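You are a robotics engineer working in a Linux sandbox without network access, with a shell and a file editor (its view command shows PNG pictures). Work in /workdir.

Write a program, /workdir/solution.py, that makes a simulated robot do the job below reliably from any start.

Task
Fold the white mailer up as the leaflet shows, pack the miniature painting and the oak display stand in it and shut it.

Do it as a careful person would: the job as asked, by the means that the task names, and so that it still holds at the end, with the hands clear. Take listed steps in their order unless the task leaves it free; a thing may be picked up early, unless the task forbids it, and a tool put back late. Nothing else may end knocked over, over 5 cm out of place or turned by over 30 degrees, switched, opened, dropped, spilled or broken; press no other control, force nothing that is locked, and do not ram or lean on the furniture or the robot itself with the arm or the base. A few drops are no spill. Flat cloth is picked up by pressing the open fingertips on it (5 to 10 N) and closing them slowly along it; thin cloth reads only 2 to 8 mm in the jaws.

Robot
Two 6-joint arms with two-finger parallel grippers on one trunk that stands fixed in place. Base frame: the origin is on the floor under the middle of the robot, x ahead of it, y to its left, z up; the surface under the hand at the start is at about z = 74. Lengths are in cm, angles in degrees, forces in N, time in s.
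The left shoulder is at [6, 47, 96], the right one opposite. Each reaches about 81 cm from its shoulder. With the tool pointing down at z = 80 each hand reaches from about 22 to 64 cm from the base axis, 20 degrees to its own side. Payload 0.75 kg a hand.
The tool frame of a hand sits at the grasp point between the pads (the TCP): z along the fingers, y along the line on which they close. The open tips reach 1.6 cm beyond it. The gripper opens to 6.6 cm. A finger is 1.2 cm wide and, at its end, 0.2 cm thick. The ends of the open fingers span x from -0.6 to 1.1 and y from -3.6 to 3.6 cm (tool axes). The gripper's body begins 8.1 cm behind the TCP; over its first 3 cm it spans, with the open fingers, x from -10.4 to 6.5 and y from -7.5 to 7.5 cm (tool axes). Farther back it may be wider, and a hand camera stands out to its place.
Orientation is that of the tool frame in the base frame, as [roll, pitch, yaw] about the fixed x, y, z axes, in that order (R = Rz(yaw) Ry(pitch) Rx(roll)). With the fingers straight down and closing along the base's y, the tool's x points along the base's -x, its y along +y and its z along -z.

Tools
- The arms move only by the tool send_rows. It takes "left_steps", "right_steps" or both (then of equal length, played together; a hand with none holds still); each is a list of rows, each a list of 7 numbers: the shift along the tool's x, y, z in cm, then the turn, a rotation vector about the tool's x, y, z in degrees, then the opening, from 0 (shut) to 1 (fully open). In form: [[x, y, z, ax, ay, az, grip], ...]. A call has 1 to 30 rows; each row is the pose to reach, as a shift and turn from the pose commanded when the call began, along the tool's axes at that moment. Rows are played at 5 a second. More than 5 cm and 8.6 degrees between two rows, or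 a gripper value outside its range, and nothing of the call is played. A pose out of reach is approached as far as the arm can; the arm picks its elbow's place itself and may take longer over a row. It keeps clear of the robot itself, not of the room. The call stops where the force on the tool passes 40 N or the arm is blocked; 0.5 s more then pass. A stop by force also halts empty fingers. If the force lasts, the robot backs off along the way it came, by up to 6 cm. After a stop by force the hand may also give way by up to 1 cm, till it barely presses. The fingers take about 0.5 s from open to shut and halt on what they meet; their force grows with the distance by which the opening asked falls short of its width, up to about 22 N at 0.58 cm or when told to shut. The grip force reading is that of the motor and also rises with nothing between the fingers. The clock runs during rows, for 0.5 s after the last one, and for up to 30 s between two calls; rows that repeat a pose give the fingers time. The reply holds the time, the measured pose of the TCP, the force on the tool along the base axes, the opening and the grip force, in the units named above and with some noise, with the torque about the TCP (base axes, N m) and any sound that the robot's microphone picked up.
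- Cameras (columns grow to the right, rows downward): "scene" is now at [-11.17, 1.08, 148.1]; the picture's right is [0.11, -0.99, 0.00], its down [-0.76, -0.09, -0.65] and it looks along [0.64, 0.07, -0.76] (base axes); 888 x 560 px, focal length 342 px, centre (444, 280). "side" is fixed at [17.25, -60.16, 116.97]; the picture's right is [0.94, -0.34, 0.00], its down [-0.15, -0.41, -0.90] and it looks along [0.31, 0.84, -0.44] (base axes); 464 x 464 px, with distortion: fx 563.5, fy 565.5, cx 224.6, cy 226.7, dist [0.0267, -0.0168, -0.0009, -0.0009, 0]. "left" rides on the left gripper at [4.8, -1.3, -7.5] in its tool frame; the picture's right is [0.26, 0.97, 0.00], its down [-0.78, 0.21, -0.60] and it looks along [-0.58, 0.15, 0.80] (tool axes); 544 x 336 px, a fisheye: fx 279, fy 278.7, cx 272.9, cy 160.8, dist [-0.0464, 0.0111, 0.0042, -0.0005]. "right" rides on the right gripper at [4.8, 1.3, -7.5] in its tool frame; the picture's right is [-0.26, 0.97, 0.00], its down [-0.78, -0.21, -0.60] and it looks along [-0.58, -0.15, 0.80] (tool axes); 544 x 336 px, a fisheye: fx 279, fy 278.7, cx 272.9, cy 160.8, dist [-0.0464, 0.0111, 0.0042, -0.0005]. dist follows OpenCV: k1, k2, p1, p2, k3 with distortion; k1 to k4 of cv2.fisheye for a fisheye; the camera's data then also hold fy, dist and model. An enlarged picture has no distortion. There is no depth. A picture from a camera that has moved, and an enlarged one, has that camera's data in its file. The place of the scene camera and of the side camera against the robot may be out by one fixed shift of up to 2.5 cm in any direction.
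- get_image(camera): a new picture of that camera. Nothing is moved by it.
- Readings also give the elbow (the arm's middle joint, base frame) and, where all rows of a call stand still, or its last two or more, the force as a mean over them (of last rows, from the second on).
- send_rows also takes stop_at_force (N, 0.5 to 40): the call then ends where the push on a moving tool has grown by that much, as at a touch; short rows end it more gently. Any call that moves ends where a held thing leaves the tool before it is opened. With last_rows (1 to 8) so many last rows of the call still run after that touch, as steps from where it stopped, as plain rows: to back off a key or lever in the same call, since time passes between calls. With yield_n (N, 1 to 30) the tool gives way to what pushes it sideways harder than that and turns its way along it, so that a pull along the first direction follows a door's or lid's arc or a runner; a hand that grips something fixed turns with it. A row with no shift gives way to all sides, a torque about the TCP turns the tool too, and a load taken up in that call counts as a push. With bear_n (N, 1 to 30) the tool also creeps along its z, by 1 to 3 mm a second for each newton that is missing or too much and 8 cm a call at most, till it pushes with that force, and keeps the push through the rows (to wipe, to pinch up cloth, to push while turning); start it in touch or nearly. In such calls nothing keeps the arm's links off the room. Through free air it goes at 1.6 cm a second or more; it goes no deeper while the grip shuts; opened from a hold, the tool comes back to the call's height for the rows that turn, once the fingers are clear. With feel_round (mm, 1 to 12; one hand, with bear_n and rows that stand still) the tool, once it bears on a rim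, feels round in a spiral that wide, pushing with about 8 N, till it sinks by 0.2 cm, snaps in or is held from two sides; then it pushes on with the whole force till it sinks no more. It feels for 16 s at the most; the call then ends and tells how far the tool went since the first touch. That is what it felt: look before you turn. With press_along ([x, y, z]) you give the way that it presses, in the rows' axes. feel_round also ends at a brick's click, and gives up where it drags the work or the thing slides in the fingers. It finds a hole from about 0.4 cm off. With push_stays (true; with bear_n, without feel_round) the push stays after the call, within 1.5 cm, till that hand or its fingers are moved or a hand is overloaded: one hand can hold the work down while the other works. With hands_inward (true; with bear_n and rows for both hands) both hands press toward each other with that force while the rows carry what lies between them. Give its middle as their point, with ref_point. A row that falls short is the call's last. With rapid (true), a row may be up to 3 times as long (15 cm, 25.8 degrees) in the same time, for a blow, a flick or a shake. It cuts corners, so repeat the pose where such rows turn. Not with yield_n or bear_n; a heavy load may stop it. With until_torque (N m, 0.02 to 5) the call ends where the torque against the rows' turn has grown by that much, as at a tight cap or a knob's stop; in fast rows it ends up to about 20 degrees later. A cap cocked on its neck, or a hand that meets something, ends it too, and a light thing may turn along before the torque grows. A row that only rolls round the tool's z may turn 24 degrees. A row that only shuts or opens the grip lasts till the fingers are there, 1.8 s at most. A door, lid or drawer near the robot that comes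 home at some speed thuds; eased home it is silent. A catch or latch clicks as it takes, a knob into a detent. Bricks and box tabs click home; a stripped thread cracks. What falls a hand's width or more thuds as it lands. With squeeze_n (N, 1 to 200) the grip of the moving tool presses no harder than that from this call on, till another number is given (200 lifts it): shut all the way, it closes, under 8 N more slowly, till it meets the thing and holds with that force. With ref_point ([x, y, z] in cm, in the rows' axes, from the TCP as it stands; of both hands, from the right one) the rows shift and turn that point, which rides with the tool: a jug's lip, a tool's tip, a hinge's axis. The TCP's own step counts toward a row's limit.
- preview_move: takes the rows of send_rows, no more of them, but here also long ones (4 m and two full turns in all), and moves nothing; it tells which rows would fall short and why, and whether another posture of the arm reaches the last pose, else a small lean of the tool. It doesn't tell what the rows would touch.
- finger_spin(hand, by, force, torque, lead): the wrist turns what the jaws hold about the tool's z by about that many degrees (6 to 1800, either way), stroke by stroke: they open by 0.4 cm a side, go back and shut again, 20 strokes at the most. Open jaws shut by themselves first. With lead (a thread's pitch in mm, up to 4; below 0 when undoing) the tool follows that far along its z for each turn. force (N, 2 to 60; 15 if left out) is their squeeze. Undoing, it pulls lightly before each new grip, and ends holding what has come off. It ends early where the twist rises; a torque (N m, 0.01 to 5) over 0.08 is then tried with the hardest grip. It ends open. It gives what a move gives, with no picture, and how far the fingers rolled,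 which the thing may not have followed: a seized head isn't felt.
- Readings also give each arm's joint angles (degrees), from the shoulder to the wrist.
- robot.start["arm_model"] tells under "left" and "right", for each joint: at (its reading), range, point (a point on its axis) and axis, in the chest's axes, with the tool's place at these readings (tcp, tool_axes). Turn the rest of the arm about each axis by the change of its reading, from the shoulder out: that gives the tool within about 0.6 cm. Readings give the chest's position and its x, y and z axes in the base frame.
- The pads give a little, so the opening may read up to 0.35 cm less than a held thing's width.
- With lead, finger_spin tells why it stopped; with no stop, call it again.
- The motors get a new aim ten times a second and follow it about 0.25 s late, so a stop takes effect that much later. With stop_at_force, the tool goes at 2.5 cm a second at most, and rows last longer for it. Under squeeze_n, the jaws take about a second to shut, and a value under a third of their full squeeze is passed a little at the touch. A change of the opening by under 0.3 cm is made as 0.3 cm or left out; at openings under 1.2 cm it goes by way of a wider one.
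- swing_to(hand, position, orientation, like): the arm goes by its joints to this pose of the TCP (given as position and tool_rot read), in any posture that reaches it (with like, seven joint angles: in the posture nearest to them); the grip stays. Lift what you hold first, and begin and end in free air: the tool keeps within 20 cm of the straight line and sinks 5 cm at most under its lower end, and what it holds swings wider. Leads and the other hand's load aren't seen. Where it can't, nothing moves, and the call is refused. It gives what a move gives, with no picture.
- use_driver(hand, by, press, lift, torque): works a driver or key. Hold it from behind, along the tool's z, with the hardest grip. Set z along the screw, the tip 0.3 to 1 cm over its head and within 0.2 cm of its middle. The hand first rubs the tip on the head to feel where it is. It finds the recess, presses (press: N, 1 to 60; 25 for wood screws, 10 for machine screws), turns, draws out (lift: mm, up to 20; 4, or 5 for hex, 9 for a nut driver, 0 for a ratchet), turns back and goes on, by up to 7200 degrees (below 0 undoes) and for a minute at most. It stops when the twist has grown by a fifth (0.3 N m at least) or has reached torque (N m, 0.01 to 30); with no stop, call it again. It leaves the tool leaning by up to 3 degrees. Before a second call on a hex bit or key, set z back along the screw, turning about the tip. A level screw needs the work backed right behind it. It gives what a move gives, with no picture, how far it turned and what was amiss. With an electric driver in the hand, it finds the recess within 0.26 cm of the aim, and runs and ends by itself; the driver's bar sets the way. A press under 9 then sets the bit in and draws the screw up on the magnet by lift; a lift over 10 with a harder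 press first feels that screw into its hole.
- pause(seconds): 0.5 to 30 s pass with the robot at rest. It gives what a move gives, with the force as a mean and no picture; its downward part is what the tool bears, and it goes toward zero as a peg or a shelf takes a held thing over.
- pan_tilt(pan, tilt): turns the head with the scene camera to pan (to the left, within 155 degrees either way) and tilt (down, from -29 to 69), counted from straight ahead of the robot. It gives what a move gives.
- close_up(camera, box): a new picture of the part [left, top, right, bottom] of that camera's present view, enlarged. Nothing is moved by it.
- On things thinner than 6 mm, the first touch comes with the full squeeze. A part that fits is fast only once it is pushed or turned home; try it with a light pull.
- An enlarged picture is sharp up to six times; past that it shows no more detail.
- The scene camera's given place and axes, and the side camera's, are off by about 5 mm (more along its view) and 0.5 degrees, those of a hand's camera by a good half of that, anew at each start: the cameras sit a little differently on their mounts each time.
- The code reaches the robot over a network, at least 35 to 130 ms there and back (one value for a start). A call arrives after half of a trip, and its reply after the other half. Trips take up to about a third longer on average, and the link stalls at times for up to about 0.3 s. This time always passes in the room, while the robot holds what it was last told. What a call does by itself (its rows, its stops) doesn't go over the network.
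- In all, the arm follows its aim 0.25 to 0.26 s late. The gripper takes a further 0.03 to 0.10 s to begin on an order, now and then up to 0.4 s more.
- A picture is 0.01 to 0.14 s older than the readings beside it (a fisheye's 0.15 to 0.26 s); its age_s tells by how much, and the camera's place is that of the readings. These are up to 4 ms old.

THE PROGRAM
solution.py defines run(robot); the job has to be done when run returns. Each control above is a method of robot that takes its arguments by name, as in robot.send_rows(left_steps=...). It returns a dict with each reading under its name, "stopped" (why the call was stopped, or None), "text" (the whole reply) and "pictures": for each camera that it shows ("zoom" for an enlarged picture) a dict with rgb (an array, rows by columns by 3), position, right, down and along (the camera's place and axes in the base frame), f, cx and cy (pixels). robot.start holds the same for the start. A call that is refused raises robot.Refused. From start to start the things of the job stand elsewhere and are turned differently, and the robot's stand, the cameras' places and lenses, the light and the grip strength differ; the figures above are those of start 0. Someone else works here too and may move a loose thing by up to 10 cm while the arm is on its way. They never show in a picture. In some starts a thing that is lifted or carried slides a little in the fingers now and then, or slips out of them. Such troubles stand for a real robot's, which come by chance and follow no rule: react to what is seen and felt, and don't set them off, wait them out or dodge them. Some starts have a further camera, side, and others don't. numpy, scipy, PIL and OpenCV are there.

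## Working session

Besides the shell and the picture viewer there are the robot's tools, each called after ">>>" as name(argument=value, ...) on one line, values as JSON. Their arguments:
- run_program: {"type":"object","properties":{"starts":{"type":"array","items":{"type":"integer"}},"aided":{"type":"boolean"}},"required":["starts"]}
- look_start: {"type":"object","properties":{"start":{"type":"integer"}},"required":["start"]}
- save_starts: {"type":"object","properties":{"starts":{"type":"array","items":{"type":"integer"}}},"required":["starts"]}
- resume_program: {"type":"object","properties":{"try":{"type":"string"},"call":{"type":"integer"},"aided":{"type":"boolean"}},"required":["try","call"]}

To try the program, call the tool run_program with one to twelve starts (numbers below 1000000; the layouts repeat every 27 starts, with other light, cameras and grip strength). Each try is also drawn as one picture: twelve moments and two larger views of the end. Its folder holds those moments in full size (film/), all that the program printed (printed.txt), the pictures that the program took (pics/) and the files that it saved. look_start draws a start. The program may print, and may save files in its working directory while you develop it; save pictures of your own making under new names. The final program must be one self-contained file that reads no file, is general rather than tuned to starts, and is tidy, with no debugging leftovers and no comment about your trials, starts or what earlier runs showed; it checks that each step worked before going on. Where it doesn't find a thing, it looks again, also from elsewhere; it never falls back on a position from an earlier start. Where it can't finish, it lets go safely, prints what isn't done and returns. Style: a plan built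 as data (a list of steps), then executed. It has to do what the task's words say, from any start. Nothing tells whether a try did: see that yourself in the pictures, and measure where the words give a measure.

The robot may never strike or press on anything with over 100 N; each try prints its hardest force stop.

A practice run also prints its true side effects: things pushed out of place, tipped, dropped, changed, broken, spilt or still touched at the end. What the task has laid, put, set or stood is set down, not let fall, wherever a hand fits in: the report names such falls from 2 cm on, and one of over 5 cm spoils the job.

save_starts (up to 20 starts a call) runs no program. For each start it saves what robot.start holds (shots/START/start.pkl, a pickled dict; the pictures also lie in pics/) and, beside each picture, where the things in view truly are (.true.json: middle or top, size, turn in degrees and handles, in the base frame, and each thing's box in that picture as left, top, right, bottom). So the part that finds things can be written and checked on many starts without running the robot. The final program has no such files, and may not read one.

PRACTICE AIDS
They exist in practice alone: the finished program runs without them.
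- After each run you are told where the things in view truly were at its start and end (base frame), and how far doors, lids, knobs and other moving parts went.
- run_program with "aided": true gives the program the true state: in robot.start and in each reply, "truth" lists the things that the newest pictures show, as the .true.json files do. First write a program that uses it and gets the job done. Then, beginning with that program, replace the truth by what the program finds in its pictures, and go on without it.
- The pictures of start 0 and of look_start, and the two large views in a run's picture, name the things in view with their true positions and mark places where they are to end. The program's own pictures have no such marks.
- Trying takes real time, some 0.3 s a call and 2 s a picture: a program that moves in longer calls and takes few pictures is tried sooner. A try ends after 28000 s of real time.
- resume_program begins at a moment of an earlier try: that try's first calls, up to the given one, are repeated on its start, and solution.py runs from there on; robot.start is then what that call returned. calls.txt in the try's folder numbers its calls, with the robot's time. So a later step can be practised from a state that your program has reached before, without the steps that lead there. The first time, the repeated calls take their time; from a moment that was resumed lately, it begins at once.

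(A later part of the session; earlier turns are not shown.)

>>> run_program(starts=[3], aided=true)

```text
start 3: the program ran to its end; ended at 4 s after 16 calls; force stops 0; side effects: none; picture: runs/003_start3/film.png
truly, at the start (base frame, cm): white mailer middle [38.6, 10.6, 74.1], turned -77.0 degrees; miniature painting middle [37.7, 41.0, 74.9], turned -121.0 degrees; white mailer inside top [38.9, 10.7, 74.3], turned -77.0 degrees; oak display stand middle [60.1, -10.6, 74.8], turned 86.0 degrees; grey paint cup middle [45.0, -73.0, 94.6], turned 180.0 degrees; paint rag middle [53.6, -49.8, 92.3], its own corners [[53.4, -51.4, 91.4], [46.8, -59.9, 91.1], [40.6, -44.0, 91.6], [64.3, -41.1, 91.3]], 49% lying open; white mailer left back ear middle [44.3, 23.7, 74.1], turned to 0.0 degrees (shut 90.0, open 0.0); white mailer left inner wall middle [34.4, 28.9, 74.1], turned to 0.0 degrees (shut 90.0, open 0.0); white mailer left wall top middle [35.1, 25.8, 74.1], turned to 0.0 degrees (shut 90.0, open 0.0); white mailer left outer wall middle [35.8, 22.6, 74.1], turned to -0.0 degrees (shut 90.0, open 0.0); white mailer left lid wing middle [52.9, 24.5, 74.1], turned to 0.0 degrees (shut 90.0, open 0.0); white mailer left front ear middle [27.7, 19.9, 74.1], turned to -0.0 degrees (shut 90.0, open 0.0); white mailer back wall middle [47.0, 12.5, 74.1], turned to -0.0 degrees (shut 90.0, open 0.0); white mailer lid middle [55.2, 14.4, 74.1], turned to -0.0 degrees (shut 90.0, open 0.0); white mailer front wall middle [30.2, 8.7, 74.1], turned to 0.0 degrees (shut 90.0, open 0.0); white mailer tuck flap middle [63.0, 16.2, 74.1], turned to -0.0 degrees (shut 90.0, open 0.0)
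truly, at the end (base frame, cm): white mailer middle [38.6, 10.6, 74.1], turned -77.0 degrees; miniature painting middle [37.7, 41.0, 74.9], turned -121.0 degrees; white mailer inside top [38.9, 10.7, 74.3], turned -77.0 degrees; oak display stand middle [60.1, -10.6, 74.8], turned 86.0 degrees; grey paint cup middle [45.0, -73.0, 94.6], turned 180.0 degrees; white mailer left inner wall middle [34.4, 28.9, 74.1], turned to 0.0 degrees (shut 90.0, open 0.0); white mailer left wall top middle [35.1, 25.8, 74.1], turned to 0.0 degrees (shut 90.0, open 0.0); white mailer left back ear middle [44.3, 23.7, 74.1], turned to 0.0 degrees (shut 90.0, open 0.0); white mailer left outer wall middle [35.8, 22.6, 74.1], turned to -0.0 degrees (shut 90.0, open 0.0); white mailer left lid wing middle [52.9, 24.5, 74.1], turned to 0.0 degrees (shut 90.0, open 0.0); white mailer left front ear middle [27.7, 19.9, 74.1], turned to -0.0 degrees (shut 90.0, open 0.0); white mailer back wall middle [47.0, 12.5, 74.1], turned to -0.0 degrees (shut 90.0, open 0.0); white mailer lid middle [55.2, 14.4, 74.1], turned to -0.0 degrees (shut 90.0, open 0.0); paint rag middle [53.6, -49.8, 92.3], its own corners [[53.4, -51.4, 91.4], [46.8, -59.9, 91.1], [40.6, -44.0, 91.6], [64.3, -41.1, 91.3]], 49% lying open; white mailer tuck flap middle [63.0, 16.2, 74.1], turned to -0.0 degrees (shut 90.0, open 0.0)
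truly, parts that move: white mailer left back ear turns from 90 (shut) to 0 (open) degrees: 0 at the start, 0 to 0 on the way, 0 at the end; white mailer left inner wall turns from 90 (shut) to 0 (open) degrees: 0 at the start, 0 to 0 on the way, 0 at the end; white mailer left wall top turns from 90 (shut) to 0 (open) degrees: 0 at the start, 0 to 0 on the way, 0 at the end; white mailer left outer wall turns from 90 (shut) to 0 (open) degrees: -0 at the start, -0 to -0 on the way, -0 at the end; white mailer left lid wing turns from 90 (shut) to 0 (open) degrees: 0 at the start, 0 to 0 on the way, 0 at the end; white mailer left front ear turns from 90 (shut) to 0 (open) degrees: -0 at the start, -0 to -0 on the way, -0 at the end; white mailer back wall turns from 90 (shut) to 0 (open) degrees: -0 at the start, -0 to -0 on the way, -0 at the end; white mailer lid turns from 90 (shut) to 0 (open) degrees: -0 at the start, -0 to -0 on the way, -0 at the end
,   0.92, 149.34]), 'right': array([ 0.0882, -0.9961,  0.    ]), 'down': array([-0.673 , -0.0596, -0.7372]), 'along': array([ 0.7344,  0.065 , -0.6756]), 'f': 4257.3, 'cx': 44.4, 'cy': 835.0, 'age_s': 0.046, 'rgb': (560, 888, 3)}
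[480, 205, 560, 255] {'position': array([-10.31,   0.92, 149.34]), 'right': array([ 0.0882, -0.9961,  0.    ]), 'down': array([-0.673 , -0.0596, -0.7372]), 'along': array([ 0.7344,  0.065 , -0.6756]), 'f': 4257.3, 'cx': -399.6, 'cy': 835.0, 'age_s': 0.023, 'rgb': (560, 888, 3)}
[400, 235, 480, 285] {'position': array([-10.31,   0.92, 149.34]), 'right': array([ 0.0882, -0.9961,  0.    ]), 'down': array([-0.673 , -0.0596, -0.7372]), 'along': array([ 0.7344,  0.065 , -0.6756]), 'f': 4257.3, 'cx': 488.4, 'cy': 502.0, 'age_s': 0.023, 'rgb': (560, 888, 3)}
[440, 235, 520, 285] {'position': array([-10.31,   0.92, 149.34]), 'right': array([ 0.0882, -0.9961,  0.    ]), 'down': array([-0.673 , -0.0596, -0.7372]), 'along': array([ 0.7344,  0.065 , -0.6756]), 'f': 4257.3, 'cx': 44.4, 'cy': 502.0, 'age_s': 0.033, 'rgb': (560, 888, 3)}
[480, 235, 560, 285] {'position': array([-10.31,   0.92, 149.34]), 'right': array([ 0.0882, -0.9961,  0.    ]), 'down': array([-0.673 , -0.0596, -0.7372]), 'along': array([ 0.7344,  0.065 , -0.6756]), 'f': 4257.3, 'cx': -399.6, 'cy': 502.0, 'age_s': 0.044, 'rgb': (560, 888, 3)}
[340, 270, 580, 430] {'position': array([-10.31,   0.92, 149.34]), 'right': array([ 0.0882, -0.9961,  0.    ]), 'down': array([-0.673 , -0.0596, -0.7372]), 'along': array([ 0.7344,  0.065 , -0.6756]), 'f': 1342.4, 'cx': 388.0, 'cy': 35.0, 'age_s': 0.021, 'rgb': (560, 888, 3)}
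[350, 340, 470, 430] {'position': array([-10.31,   0.92, 149.34]), 'right': array([ 0.0882, -0.9961,  0.    ]), 'down': array([-0.673 , -0.0596, -0.7372]), 'along': array([ 0.7344,  0.065 , -0.6756]), 'f': 2386.5, 'cx': 655.6, 'cy': -373.3, 'age_s': 0.021, 'rgb': (560, 888, 3)}
[450, 330, 570, 420] {'position': array([-10.31,   0.92, 149.34]), 'right': array([ 0.0882, -0.9961,  0.    ]), 'down': array([-0.673 , -0.0596, -0.7372]), 'along': array([ 0.7344,  0.065 , -0.6756]), 'f': 2386.5, 'cx': 33.3, 'cy': -311.1, 'age_s': 0.041, 'rgb': (560, 888, 3)}
[390, 275, 520, 360] {'position': array([-10.31,   0.92, 149.34]), 'right': array([ 0.0882, -0.9961,  0.    ]), 'down': array([-0.673 , -0.0596, -0.7372]), 'along': array([ 0.7344,  0.065 , -0.6756]), 'f': 2526.9, 'cx': 371.5, 'cy': 32.9, 'age_s': 0.028, 'rgb': (560, 888, 3)}
6.59 times; it has an f, cx and cy of its own
```

```bash
cd /workdir; ls -R runs/003_start3; cat runs/003_start3/calls.txt; head -c 6000 runs/003_start3/printed.txt
```

```text
runs/003_start3:
calls.txt
film
film.png
pics
printed.txt
solution.py

runs/003_start3/film:
00_0s.png
01_0s.png
02_0s.png
03_2s.png
04_2s.png
05_2s.png
06_2s.png
07_2s.png
08_2s.png
09_4s.png
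10_4s.png
11_4s.png

runs/003_start3/pics:
000_left.json
000_left.png
000_right.json
000_right.png
000_scene.json
000_scene.png
000_side.json
000_side.png
002_scene.json
002_scene.png
003_zoom.json
003_zoom.png
004_zoom.json
004_zoom.png
005_zoom.json
005_zoom.png
006_zoom.json
006_zoom.png
007_zoom.json
007_zoom.png
008_zoom.json
008_zoom.png
009_zoom.json
009_zoom.png
010_zoom.json
010_zoom.png
011_zoom.json
011_zoom.png
012_zoom.json
012_zoom.png
013_zoom.json
013_zoom.png
014_zoom.json
014_zoom.png
015_zoom.json
015_zoom.png
016_zoom.json
016_zoom.png
1 2.1 s send_rows
2 2.1 s get_image
3 2.3 s close_up
4 2.4 s close_up
5 2.5 s close_up
6 2.6 s close_up
7 2.7 s close_up
8 2.8 s close_up
9 2.9 s close_up
10 3.0 s close_up
11 3.1 s close_up
12 3.2 s close_up
13 3.3 s close_up
14 3.4 s close_up
15 3.6 s close_up
16 3.7 s close_up
time: 2.1
left_position: [42.24, 41.64, 104.0]
left_tool_rot: [179.7, -1.8, 179.9]
left_contact_force: [-0.4, -0.7, -9.6]
left_torque: [0.0, -0.43, 0.02]
left_finger_gap: 6.6
left_gripper_force: 0.1
left_joint angles: [8.4, 2.7, 0.0, 90.6, 0.0, 88.6, 8.2]
left_elbow: [13.3, 45.9, 125.7]
right_position: [38.48, -86.99, 106.56]
right_tool_rot: [178.7, -1.6, 180.0]
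right_contact_force: [-11.4, 14.1, -6.7]
right_torque: [-0.18, -0.24, 0.0]
right_finger_gap: 6.6
right_gripper_force: 0.0
right_joint angles: [-50.8, 45.4, 0.0, 17.4, -0.5, 119.2, -51.0]
right_elbow: [22.2, -66.8, 112.8]
right hand out of reach, approached as far as the arm can: row 7 (row 7: the arm is stretched; short by 0.8 cm and 0.0 degrees)
left joints allow a turn about the tool's z of: [180.0, -160.0]
right joints allow a turn about the tool's z of: [220.0, -120.0]
chest position: [-0.0, -0.01, 95.99]
chest axes: [[1.0, 0.0, 0.0], [0.0, 1.0, 0.0], [0.0, 0.0, 1.0]]
head pan, tilt: [5.1, 42.5]
dict_keys([])
taken
(560, 888, 3)
dict_keys(['stopped', 'text', 'taken', 'truth', 'pictures'])
{'name': 'white mailer', 'centre': [38.6, 10.6, 74.1], 'size': [18.6, 11.3, 0.3], 'yaw': -77.0, 'tilt': 0, 'foot_top_z': [74.0, 74.3]}
{'name': 'miniature painting', 'centre': [37.7, 41.0, 74.9], 'size': [10.0, 5.0, 1.8], 'yaw': -121.0, 'tilt': 0, 'foot_top_z': [74.0, 75.8]}
{'name': 'white mailer inside', 'top': [38.9, 10.7, 74.3], 'size': [14.2, 8.6], 'yaw': -77.0}
{'name': 'oak display stand', 'centre': [60.1, -10.6, 74.8], 'size': [7.0, 4.2, 1.7], 'yaw': 86.0, 'tilt': 0, 'foot_top_z': [74.0, 75.7]}
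{'name': 'grey paint cup', 'centre': [45.0, -73.0, 94.6], 'size': [7.3, 7.1, 7.1], 'yaw': 180.0, 'tilt': 0, 'foot_top_z': [91.0, 98.1]}
{'name': 'white mailer left inner wall', 'centre': [34.4, 28.9, 74.1], 'handles': [[33.9, 31.0, 74.1]], 'moves': 'turns', 'axis': [0.97, 0.22, 0.0], 'pivot': [35.0, 26.1, 74.1], 'now': 0.0, 'shut_open': [90.0, 0.0]}
{'name': 'white mailer left wall top', 'centre': [35.1, 25.8, 74.1], 'moves': 'turns', 'axis': [0.97, 0.22, 0.0], 'pivot': [35.2, 25.4, 74.1], 'now': 0.0, 'shut_open': [90.0, 0.0]}
{'name': 'white mailer left back ear', 'centre': [44.3, 23.7, 74.1], 'handles': [[43.4, 25.5, 74.1]], 'moves': 'turns', 'axis': [0.97, 0.22, 0.0], 'pivot': [45.0, 21.3, 74.1], 'now': 0.0, 'shut_open': [90.0, 0.0]}
{'name': 'white mailer left outer wall', 'centre': [35.8, 22.6, 74.1], 'moves': 'turns', 'axis': [0.97, 0.22, 0.0], 'pivot': [36.5, 19.7, 74.1], 'now': -0.0, 'shut_open': [90.0, 0.0]}
{'name': 'white mailer left lid wing', 'centre': [52.9, 24.5, 74.1], 'handles': [[53.6, 26.7, 74.1]], 'moves': 'turns', 'axis': [0.97, 0.22, 0.0], 'pivot': [53.2, 22.3, 74.1], 'now': 0.0, 'shut_open': [90.0, 0.0]}
{'name': 'white mailer left front ear', 'centre': [27.7, 19.9, 74.1], 'handles': [[27.7, 21.9, 74.1]], 'moves': 'turns', 'axis': [0.97, 0.22, 0.0], 'pivot': [28.1, 17.4, 74.1], 'now': -0.0, 'shut_open': [90.0, 0.0]}
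{'name': 'white mailer back wall', 'centre': [47.0, 12.5, 74.1], 'moves': 'turns', 'axis': [0.22, -0.97, 0.0], 'pivot': [44.1, 11.8, 74.1], 'now': -0.0, 'shut_open': [90.0, 0.0]}
{'name': 'white mailer lid', 'centre': [55.2, 14.4, 74.1], 'moves': 'turns', 'axis': [0.22, -0.97, 0.0], 'pivot': [49.8, 13.2, 74.1], 'now': -0.0, 'shut_open': [90.0, 0.0]}
{'name': 'paint rag', 'centre': [53.6, -49.8, 92.3], 'corners': [[46.8, -59.9, 91.1], [61.8, -52.0, 93.1], [64.3, -41.1, 91.3], [40.6, -44.0, 91.6]], 'top_z': 95.7, 'own_corners': [[53.4, -51.4, 91.4], [46.8, -59.9, 91.1], [40.6, -44.0, 91.6], [64.3, -41.1, 91.3]], 'lies_open': 0.49}
{'name': 'white mailer tuck flap', 'centre': [63.0, 16.2, 74.1], 'handles': [[64.8, 16.6, 74.1]], 'moves': 'turns', 'axis': [0.22, -0.97, 0.0], 'pivot': [60.5, 15.6, 74.1], 'now': -0.0, 'shut_open': [90.0, 0.0]}
[395, 155, 565, 290] {'position': array([-10.31,   0.92, 149.34]), 'right': array([ 0.0882, -0.9961,  0.    ]), 'down': array([-0.673 , -0.0596, -0.7372]), 'along': array([ 0.7344,  0.065 , -0.6756]), 'f': 1591.0, 'cx': 294.7, 'cy': 518.5, 'age_s': 0.038, 'rgb': (560, 888, 3)}
[400, 170, 480, 225] {'position': array([-10.31,   0.92, 149.34]), 'right': array([ 0.0882, -0.9961,  0.    ]), 'down': array([-0.673 , -0.0596, -0.7372]), 'along': array([ 0.7344,  0.065 , -0.6756]), 'f': 3905.1, 'cx': 484.7, 'cy': 1120.0, 'age_s': 0.038, 'rgb': (560, 888, 3)}
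[440, 170, 520, 225] {'position': array([-10.31,   0.92, 149.34]), 'right': array([ 0.0882, -0.9961,  0.    ]), 'down': array([-0.673 , -0.0596, -0.7372]), 'along': array([ 0.7344,  0.065 , -0.6756]), 'f': 3905.1, 'cx': 77.5, 'cy': 1120.0, 'age_s': 0.025, 'rgb': (560, 888, 3)}
[480, 170, 560, 225] {'position': array([-10.31,   0.92, 149.34]), 'right': array([ 0.0882, -0.9961,  0.    ]), 'down': array([-0.673 , -0.0596, -0.7372]), 'along': array([ 0.7344,  0.065 , -0.6756]), 'f': 3905.1, 'cx': -329.8, 'cy': 1120.0, 'age_s': 0.025, 'rgb': (560, 888, 3)}
[400, 205, 480, 255] {'position': array([-10.31,   0.92, 149.34]), 'right': array([ 0.0882, -0.9961,  0.    ]), 'down': array([-0.673 , -0.0596, -0.7372]), 'along': array([ 0.7344,  0.065 , -0.6756]), 'f': 4257.3, 'cx': 488.4, 'cy': 835.0, 'age_s': 0.046, 'rgb': (560, 888, 3)}
[440, 205, 520, 255] {'position': array([-10.31,   0.92, 149.34]), 'right': array([ 0.0882, -0.9961,  0.    ]), 'down': array([-0.673 , -0.0596, -0.7372]), 'along': array([ 0.7344,  0.065 , -0.6756]), 'f': 4257.3, 'cx': 44.4, 'cy': 835.0, 'age_s': 0.046, 'rgb': (560, 888, 3)}
[480, 205, 560, 255] {'position': array([-10.31,   0.92, 149.34]), 'right': array([ 0.0882, -0.9961,  0.    ]), 'down': array([-0.673 , -0.0596, -0.7372]), 'along': array([ 0.7344,  0.065 , -0.6756]), 'f': 4257.3, 'cx': -399.6, 'cy': 835.0, 'age_s': 0.023, 'rgb': (560, 888, 3)}
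[400, 235, 480, 285] {'position': array([-10.31,   0.92, 149.34]), 'right': array([ 0.0882, -0.9961,  0.    ]), 'down': array([-0.673 , -0.0596, -0.7372]), 'along': array([ 0.7344,  0.065 , -0.6756]), 'f': 4257.3, 'cx': 488.4, 'cy': 502.0, 'age_s': 0.023, 'rgb': (56
```

View /workdir/runs/003_start3/pics/003_zoom.png

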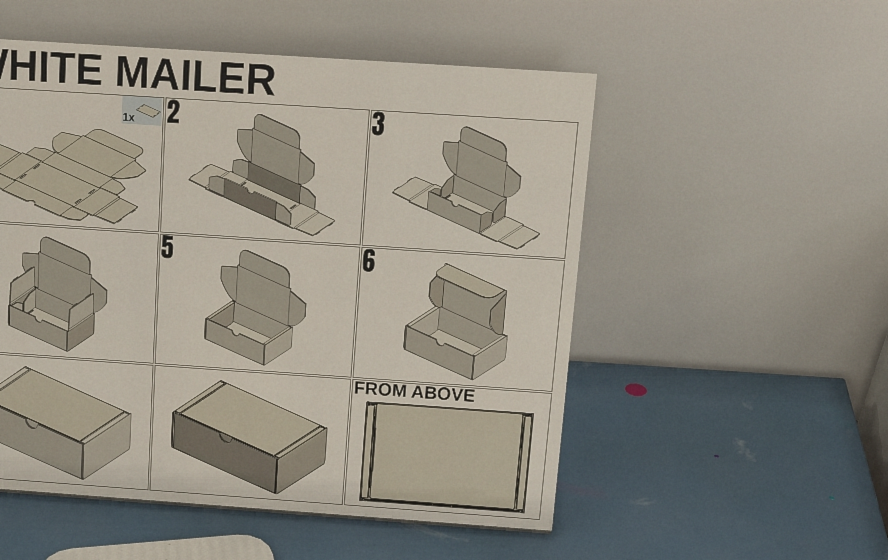

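View /workdir/runs/003_start3/pics/013_zoom.png

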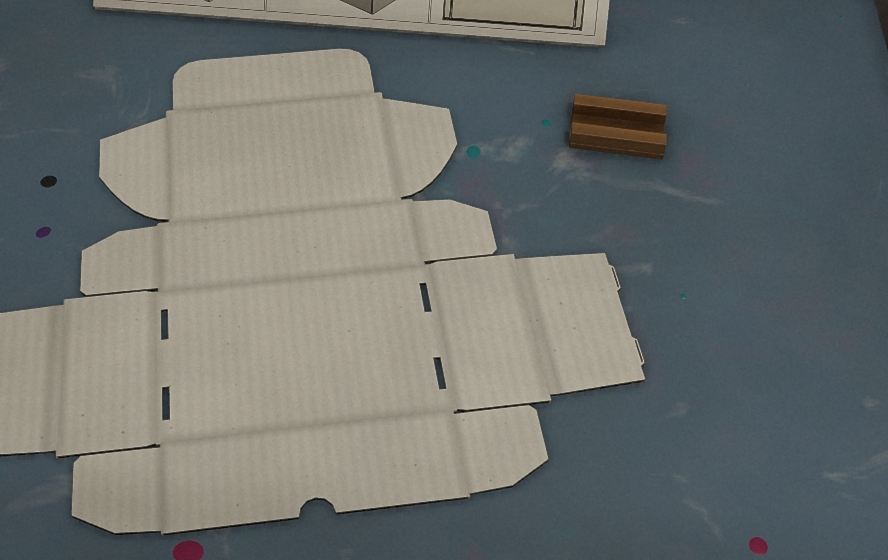

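```bash
cd /workdir; python3 -c "
import cv2, numpy as np
ims=[cv2.imread(f'runs/003_start3/pics/{i:03d}_zoom.png') for i in (4,5,7,8)]
cv2.imwrite('tmp/a.png',np.vstack([np.hstack(ims[:2]),np.hstack(ims[2:])]))
ims=[cv2.imread(f'runs/003_start3/pics/{i:03d}_zoom.png') for i in (10,14,15,16)]
cv2.imwrite('tmp/b.png',np.vstack([np.hstack(ims[:2]),np.hstack(ims[2:])]))
"
```

```text
(no output)
```

View /workdir/tmp/a.png

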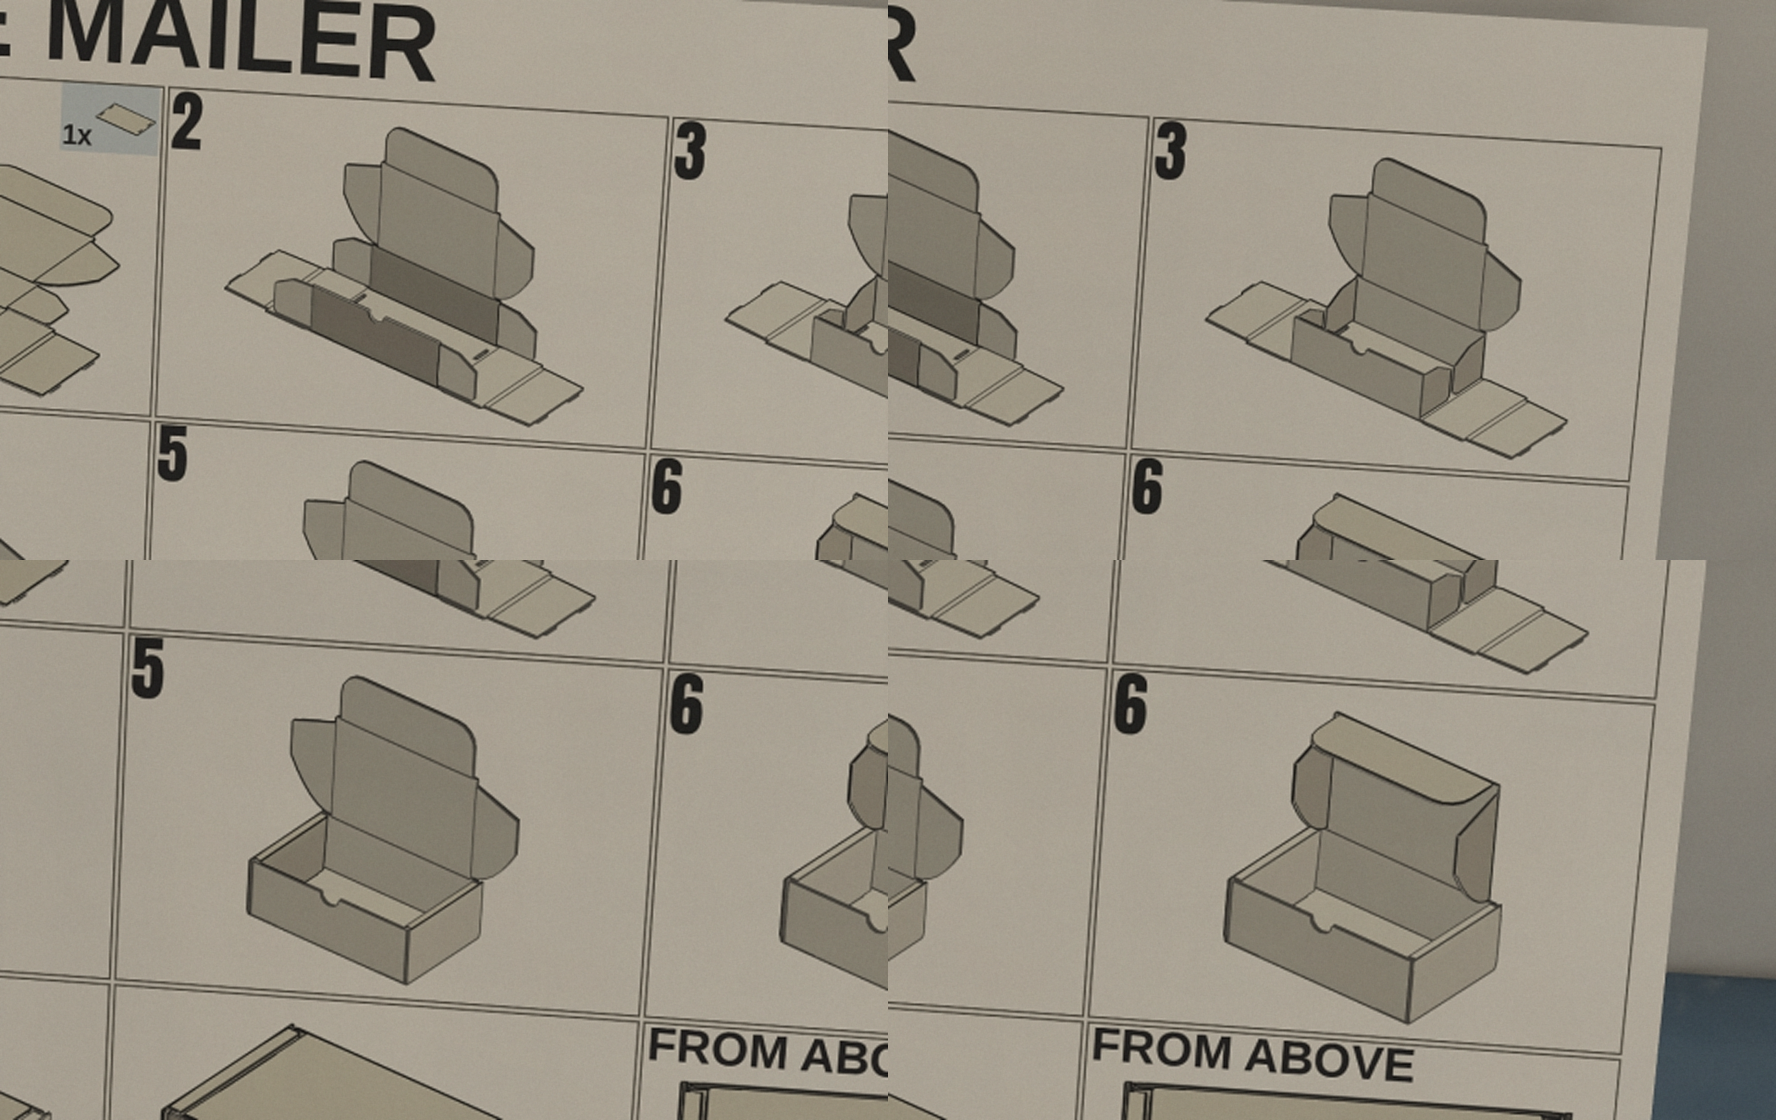

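View /workdir/tmp/b.png

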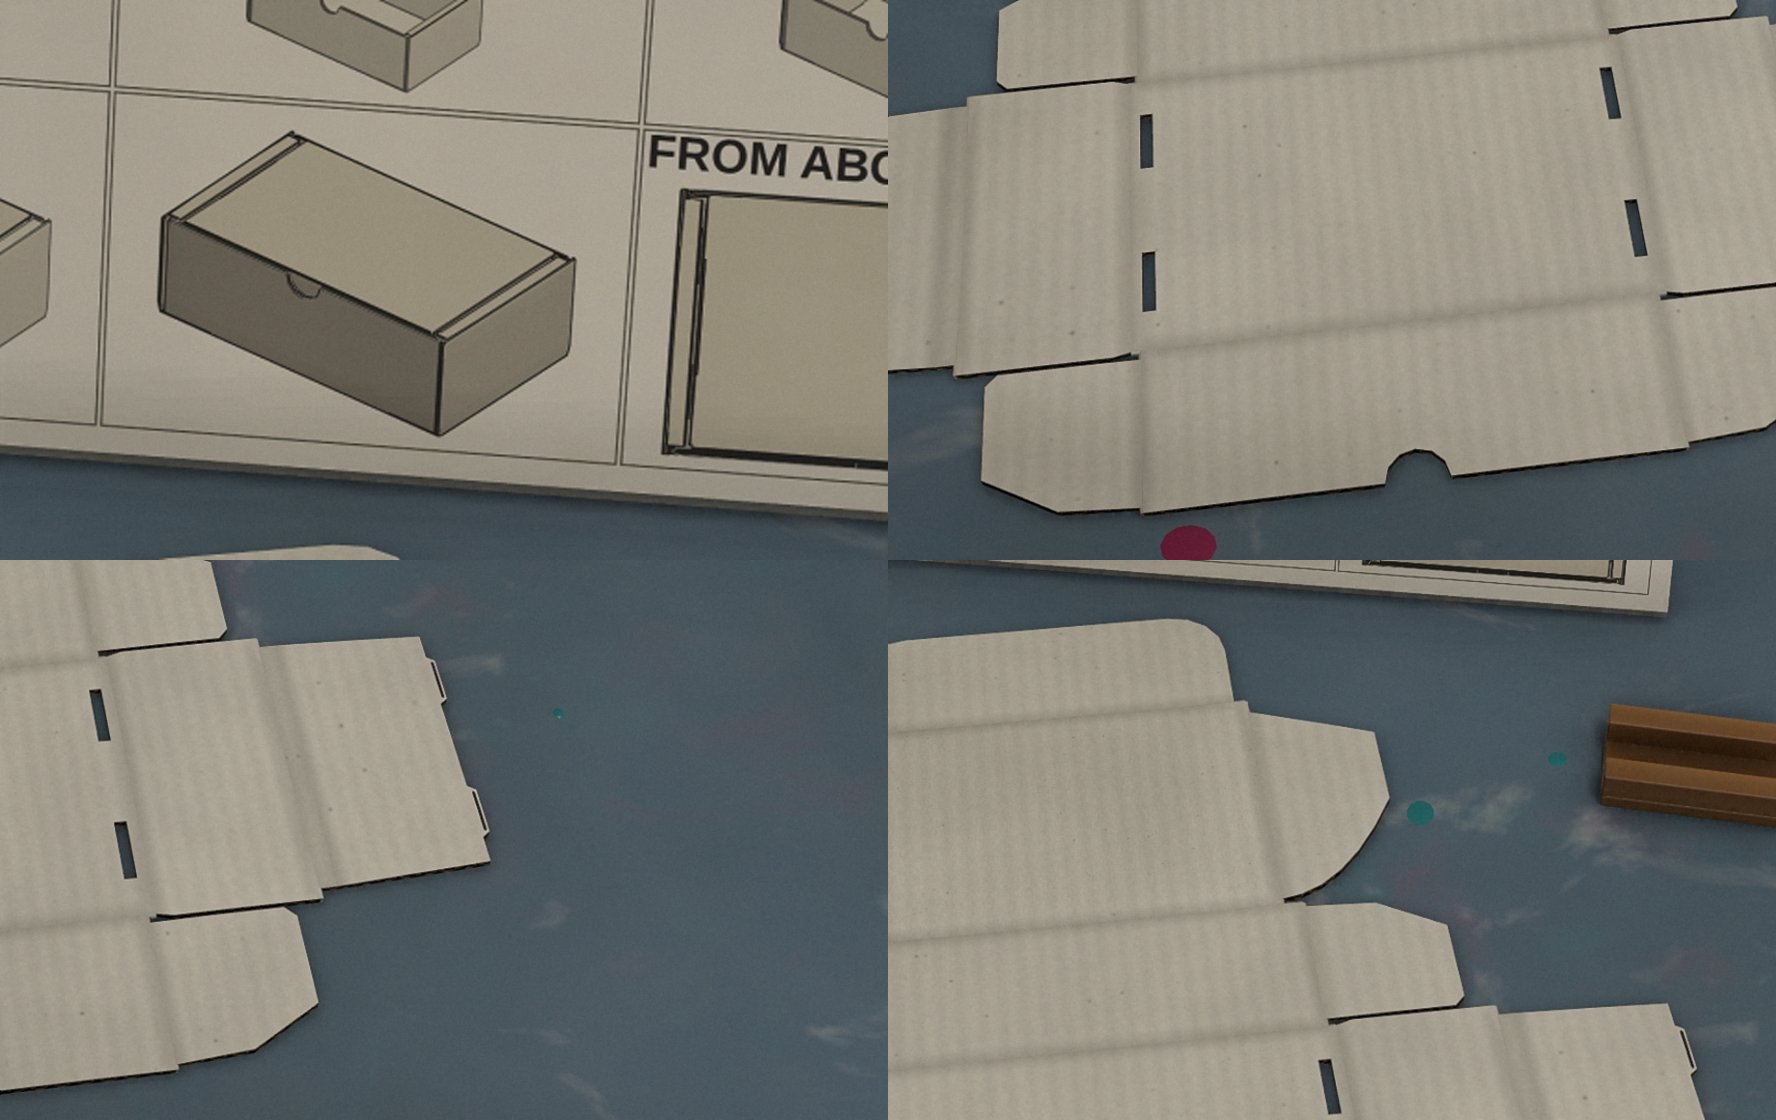

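View /workdir/runs/003_start3/film.png

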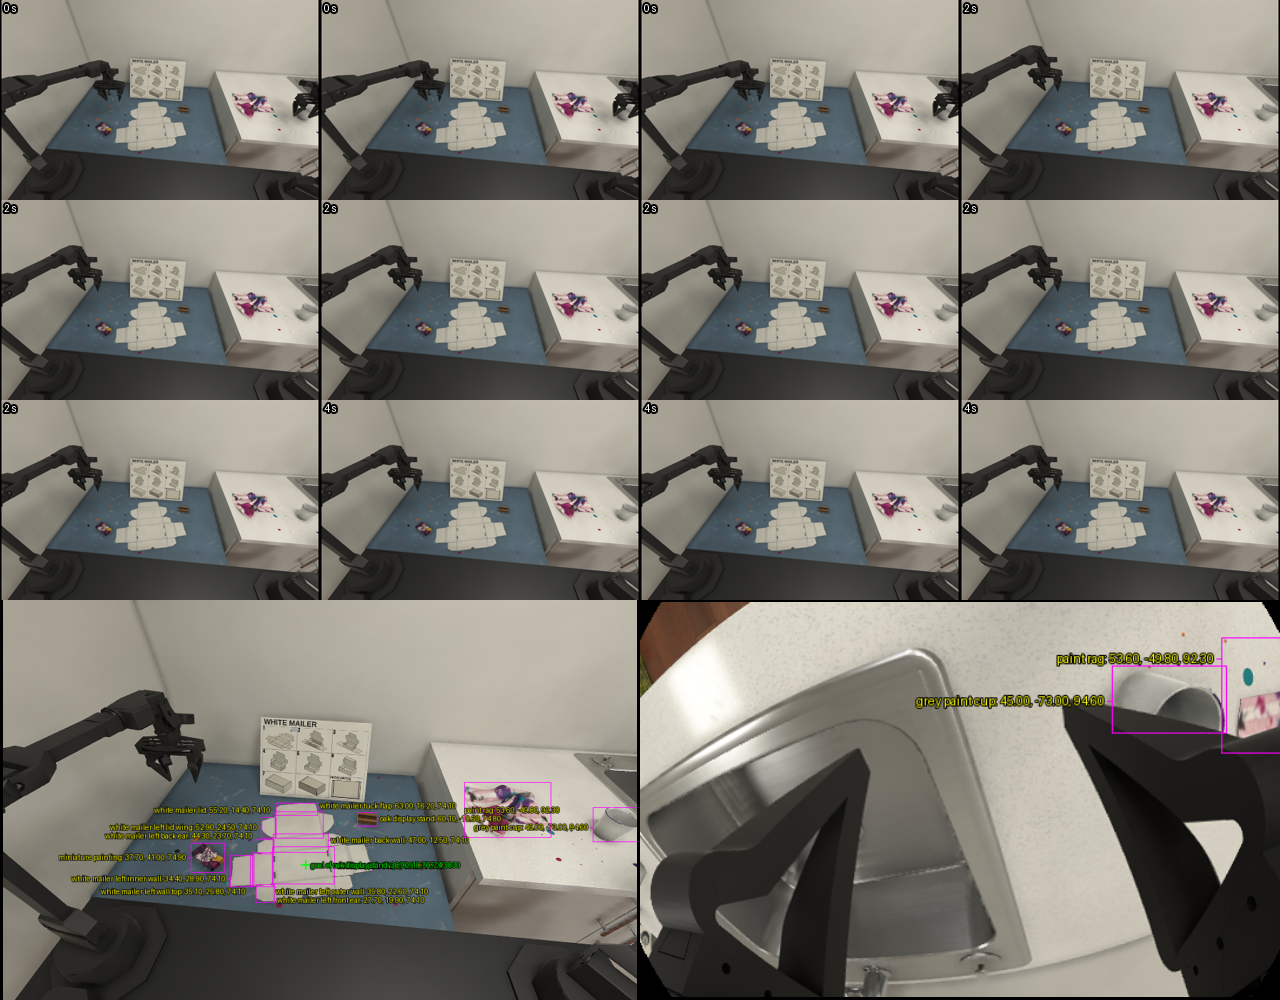

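```bash
cd /workdir; python3 -c "import mujoco" 2>&1 | tail -1; python3 -c "import matplotlib" 2>&1 | tail -1;  python3 -c "import numba" 2>&1 | tail -1; which gcc g++ cc; ls /usr/local/lib/python3*/site-packages | head -30
python3 - <<'E'
import pickle, json, os, numpy as np
acc={}
for s in range(27):
    f=f'shots/{s}/start.pkl'
    if not os.path.exists(f): continue
    d=pickle.load(open(f,'rb'))
    print(s,d['left_position'],d['right_position'],d['left_tool_rot'],d['right_tool_rot'],d['head pan, tilt'],list(d['pictures']),d['pictures']['scene']['f'],d['pictures']['scene']['position'], d['pictures']['side']['position'] if 'side' in d['pictures'] else '', d['pictures']['left']['f'])
    seen={}
    for c in d['pictures']:
        for t in json.load(open(f'shots/{s}/pics/000_{c}.true.json'))['things']: seen[t['name']]=t
    b=seen['white mailer']; c=np.array(b['centre']); 
    a=np.radians(b['yaw']); R=np.array([[np.cos(a),np.sin(a),0],[-np.sin(a),np.cos(a),0],[0,0,1]])
    for n,t in seen.items():
        if 'pivot' in t:
            acc.setdefault(n,[]).append(np.r_[R@(np.array(t['pivot'])-c),R@(np.array(t['centre'])-c)])
for n in sorted(acc): print(n,len(acc[n]),np.round(np.mean(acc[n],0),2))
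E
```

```text
ModuleNotFoundError: No module named 'matplotlib'
ModuleNotFoundError: No module named 'numba'
0 [35.29, 35.66, 98.98] [28.89, 2.43, 97.8] [179.8, -0.6, 179.9] [-179.3, -0.4, -179.9] [6.5, 49.5] ['scene', 'right', 'left', 'side'] 342.4 [-11.17   1.08 148.1 ] [ 17.25 -60.16 116.97] 279.0
1 [35.26, 32.58, 98.58] [28.99, 0.84, 103.66] [179.7, -0.5, 179.8] [-179.3, -0.3, -179.9] [3.4, 49.2] ['scene', 'right', 'left', 'side'] 430.5 [-11.07   0.58 148.16] [ 12.8  -57.72 115.09] 279.0
2 [36.41, 38.66, 97.67] [28.71, 3.13, 94.35] [179.8, -0.5, 179.9] [-179.1, -0.4, -179.9] [4.8, 53.3] ['scene', 'right', 'left', 'side'] 423.9 [-11.64   0.76 147.48] [ 11.37 -67.32 122.6 ] 279.0
3 [42.09, 31.41, 97.99] [38.37, -63.31, 100.1] [179.8, -0.5, 179.9] [179.2, -2.0, -180.0] [5.1, 42.5] ['scene', 'right', 'left', 'side'] 383.5 [-10.31   0.92 149.34] [  15.16 -173.58  142.56] 279.0
4 [37.13, 40.74, 105.63] [28.93, -0.99, 99.41] [179.9, -0.5, 179.9] [-179.3, -0.4, 180.0] [32.6, 52.9] ['scene', 'right', 'left', 'side'] 357.5 [-13.     4.93 147.55] [-24.76 -35.71 113.69] 279.0
5 [37.73, 32.72, 99.84] [28.86, 2.3, 94.39] [179.6, -0.6, 179.9] [-179.2, -0.4, 180.0] [9.1, 57.0] ['scene', 'right', 'left', 'side'] 433.7 [-12.25   1.36 146.92] [ 59.36 -68.5  123.76] 279.0
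6 [40.24, 34.91, 100.33] [35.37, -1.38, 97.84] [179.8, -0.6, 179.9] [-179.2, -0.5, -179.8] [4.1, 60.7] ['scene', 'right', 'left', 'side'] 414.5 [-12.73   0.57 146.39] [ 66.95 -67.5  113.22] 279.0
7 [35.67, 45.46, 98.13] [28.97, 0.56, 100.11] [-180.0, -0.5, 179.9] [-179.3, -0.3, -180.0] [17.8, 59.4] ['scene', 'right', 'left', 'side'] 436.6 [-12.9    2.51 146.57] [ 13.08 -65.23 117.56] 279.0
8 [40.4, 42.28, 98.63] [28.94, -2.15, 105.97] [-180.0, -0.6, 180.0] [-179.2, -0.4, -180.0] [12.8, 61.6] ['scene', 'right', 'left', 'side'] 391.3 [-13.05   1.75 146.27] [ -37.6  -110.61  152.38] 279.0
9 [25.39, 38.61, 98.27] [28.71, 3.32, 94.36] [179.8, -0.4, 179.9] [-179.1, -0.4, -179.9] [16.1, 50.3] ['scene', 'right', 'left', 'side'] 356.6 [-11.57   2.63 147.98] [ 40.13 -59.76 121.1 ] 279.0
10 [34.1, 38.42, 101.4] [28.94, 0.57, 94.44] [179.9, -0.4, 179.9] [-179.2, -0.3, -179.9] [3.9, 47.4] ['scene', 'right', 'left', 'side'] 384.0 [-10.86   0.68 148.46] [ 10.79 -61.38 115.24] 279.0
11 [37.61, 36.09, 103.24] [35.32, -2.03, 99.56] [179.8, -0.6, 180.0] [-179.3, -0.5, -179.9] [1.0, 56.2] ['scene', 'right', 'left', 'side'] 408.5 [-12.02   0.15 147.04] [  7.87 -63.03 121.94] 279.0
12 [32.86, 25.9, 107.66] [28.83, -3.21, 104.36] [179.7, -0.5, 179.9] [-179.3, -0.4, -179.9] [9.5, 58.0] ['scene', 'right', 'left', 'side'] 442.9 [-12.41   1.39 146.77] [-28.67 -43.9  121.21] 279.0
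13 [31.77, 34.42, 102.76] [28.75, 2.81, 94.39] [179.9, -0.5, 179.9] [-179.2, -0.4, -179.8] [30.5, 59.0] ['scene', 'right', 'left', 'side'] 407.5 [-13.58   4.19 146.64] [ 19.9  -64.14 113.75] 279.0
15 [38.05, 38.75, 102.29] [28.9, -1.05, 94.48] [179.8, -0.5, 179.9] [-179.4, -0.4, -179.8] [14.6, 51.8] ['scene', 'right', 'left', 'side'] 384.0 [-11.71   2.35 147.72] [ 21.57 -62.05 106.18] 279.0
16 [32.95, 34.67, 101.48] [28.85, -3.13, 101.78] [179.7, -0.5, 179.8] [-179.3, -0.3, 179.9] [-4.4, 66.6] ['scene', 'right', 'left', 'side'] 353.4 [-13.72  -0.52 145.61] [-21.63 -41.21 125.24] 279.0
17 [39.02, 27.01, 96.82] [35.28, -2.44, 97.22] [179.7, -0.5, 179.8] [-179.3, -0.4, 180.0] [-1.4, 66.5] ['scene', 'right', 'left', 'side'] 358.6 [-13.68  -0.16 145.63] [ 63.34 -63.14 115.9 ] 279.0
18 [34.28, 37.38, 106.71] [28.89, 1.87, 98.29] [179.8, -0.5, -180.0] [-179.2, -0.4, -179.9] [24.7, 50.0] ['scene', 'right', 'left', 'side'] 438.8 [-12.03   3.98 148.03] [  7.77 -60.18 110.78] 279.0
19 [36.11, 21.13, 98.01] [27.88, -8.17, 105.51] [179.5, -0.5, -180.0] [-179.5, -0.3, 180.0] [16.8, 50.4] ['scene', 'right', 'left', 'side'] 399.6 [-11.63   2.73 147.95] [ 53.74 -71.96 117.44] 279.0
20 [32.12, 30.8, 101.1] [28.92, -2.48, 107.29] [179.8, -0.4, 179.9] [-179.3, -0.5, -179.9] [8.1, 58.3] ['scene', 'right', 'left', 'side'] 406.1 [-12.42   1.18 146.72] [ 17.7  -72.54 121.77] 279.0
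21 [42.13, 25.05, 100.2] [34.2, -9.01, 98.51] [179.6, -0.5, 179.9] [-179.4, -0.4, -179.9] [14.7, 59.7] ['scene', 'right', 'left', 'side'] 449.1 [-12.83   2.06 146.53] [ 22.66 -76.37 110.04] 279.0
22 [34.96, 40.32, 107.74] [28.87, -2.37, 100.7] [180.0, -0.6, 179.9] [-179.3, -0.4, 180.0] [20.1, 50.5] ['scene', 'right', 'left', 'side'] 450.6 [-11.81   3.26 147.95] [-15.55 -44.55 123.02] 279.0
23 [36.43, 41.8, 104.66] [35.25, -2.87, 97.62] [179.9, -0.6, 180.0] [-179.3, -0.5, -179.9] [27.8, 52.4] ['scene', 'right', 'left', 'side'] 461.7 [-12.56   4.29 147.63] [ 65.39 -54.56 124.98] 279.0
24 [35.78, 45.46, 99.48] [28.92, 1.45, 99.49] [179.9, -0.5, 179.9] [-179.3, -0.3, -180.0] [7.6, 52.5] ['scene', 'right', 'left', 'side'] 395.4 [-11.58   1.23 147.62] [  7.87 -56.79 108.83] 279.0
25 [35.11, 22.79, 103.05] [28.91, -2.99, 106.17] [179.6, -0.4, 179.9] [-179.4, -0.3, -179.9] [19.0, 57.6] ['scene', 'right', 'left', 'side'] 406.4 [-12.71   2.75 146.82] [ 61.68 -63.4  124.1 ] 279.0
26 [36.28, 44.3, 101.87] [28.88, 1.64, 94.48] [179.9, -0.5, 180.0] [-179.3, -0.3, -179.9] [5.9, 48.9] ['scene', 'right', 'left', 'side'] 369.9 [-11.07   0.99 148.22] [ 31.97 -54.48 120.91] 279.0
white mailer back wall 26 [-0.01  5.65  0.   -0.01  8.62  0.  ]
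white mailer front wall 21 [-0.01 -5.64  0.   -0.   -8.57  0.  ]
white mailer left back ear 14 [ -9.     8.68   0.   -11.48   8.47   0.  ]
white mailer left front ear 18 [ -8.99  -8.68   0.   -11.48  -8.47   0.  ]
white mailer left inner wall 24 [-1.592e+01 -1.000e-02  0.000e+00 -1.882e+01 -1.000e-02  0.000e+00]
white mailer left lid wing 7 [ -8.19  16.86   0.   -10.35  17.11   0.  ]
white mailer left outer wall 21 [-9.320e+00 -0.000e+00  0.000e+00 -1.231e+01 -1.000e-02  0.000e+00]
white mailer left wall top 23 [-1.522e+01 -1.000e-02  0.000e+00 -1.559e+01 -1.000e-02  0.000e+00]
white mailer lid 18 [-0.02 11.55  0.   -0.02 17.05  0.  ]
white mailer right back ear 23 [ 8.98  8.69  0.   11.49  8.48  0.  ]
white mailer right front ear 21 [ 8.98 -8.66  0.   11.49 -8.46  0.  ]
white mailer right inner wall 23 [1.592e+01 1.000e-02 0.000e+00 1.881e+01 2.000e-02 0.000e+00]
white mailer right lid wing 19 [ 8.17 16.89  0.   10.33 17.16  0.  ]
white mailer right outer wall 25 [9.32e+00 1.00e-02 0.00e+00 1.23e+01 1.00e-02 0.00e+00]
white mailer right wall top 25 [1.522e+01 1.000e-02 0.000e+00 1.558e+01 1.000e-02 0.000e+00]
white mailer tuck flap 2 [ 0.05 22.51  0.    0.05 25.1   0.  ]which: no gcc in (/usr/local/sbin:/usr/local/bin:/usr/sbin:/usr/bin:/sbin:/bin)
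which: no g++ in (/usr/local/sbin:/usr/local/bin:/usr/sbin:/usr/bin:/sbin:/bin)
which: no cc in (/usr/local/sbin:/usr/local/bin:/usr/sbin:/usr/bin:/sbin:/bin)
```

```bash
cd /workdir; python3 -c "import mujoco; print(mujoco.__version__)"; cat > tmp/rect.py <<'E'
import cv2, json, numpy as np
def rect(png, c, yaw, z=74.15, s=30, ext=(-24,24,-14,30)):
    im=cv2.imread(png); j=json.load(open(png[:-4]+'.json'))
    a=np.radians(yaw); X=np.array([np.cos(a),np.sin(a),0]); Y=np.array([-np.sin(a),np.cos(a),0])
    u,v=np.meshgrid(np.arange(ext[0],ext[1],1/s),np.arange(ext[3],ext[2],-1/s))
    P=np.array([c[0],c[1],z])+u[...,None]*X+v[...,None]*Y-np.array(j['position'])
    w=P@np.array(j['along'])
    mx=j['cx']+j['f']*(P@np.array(j['right']))/w-0.5; my=j['cy']+j['f']*(P@np.array(j['down']))/w-0.5
    return cv2.remap(im,mx.astype('f4'),my.astype('f4'),cv2.INTER_CUBIC)
if __name__=='__main__':
    out=rect('runs/003_start3/pics/013_zoom.png',(38.6,10.6),-77)
    for i in (14,15,16):
        r=rect(f'runs/003_start3/pics/{i:03d}_zoom.png',(38.6,10.6),-77)
        m=cv2.erode((r.sum(2)>0).astype('u1'),np.ones((7,7)))>0
        out[m]=r[m]
    cv2.imwrite('tmp/rect.png',out)
E
python3 tmp/rect.py
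```

```text
3.10.0
```

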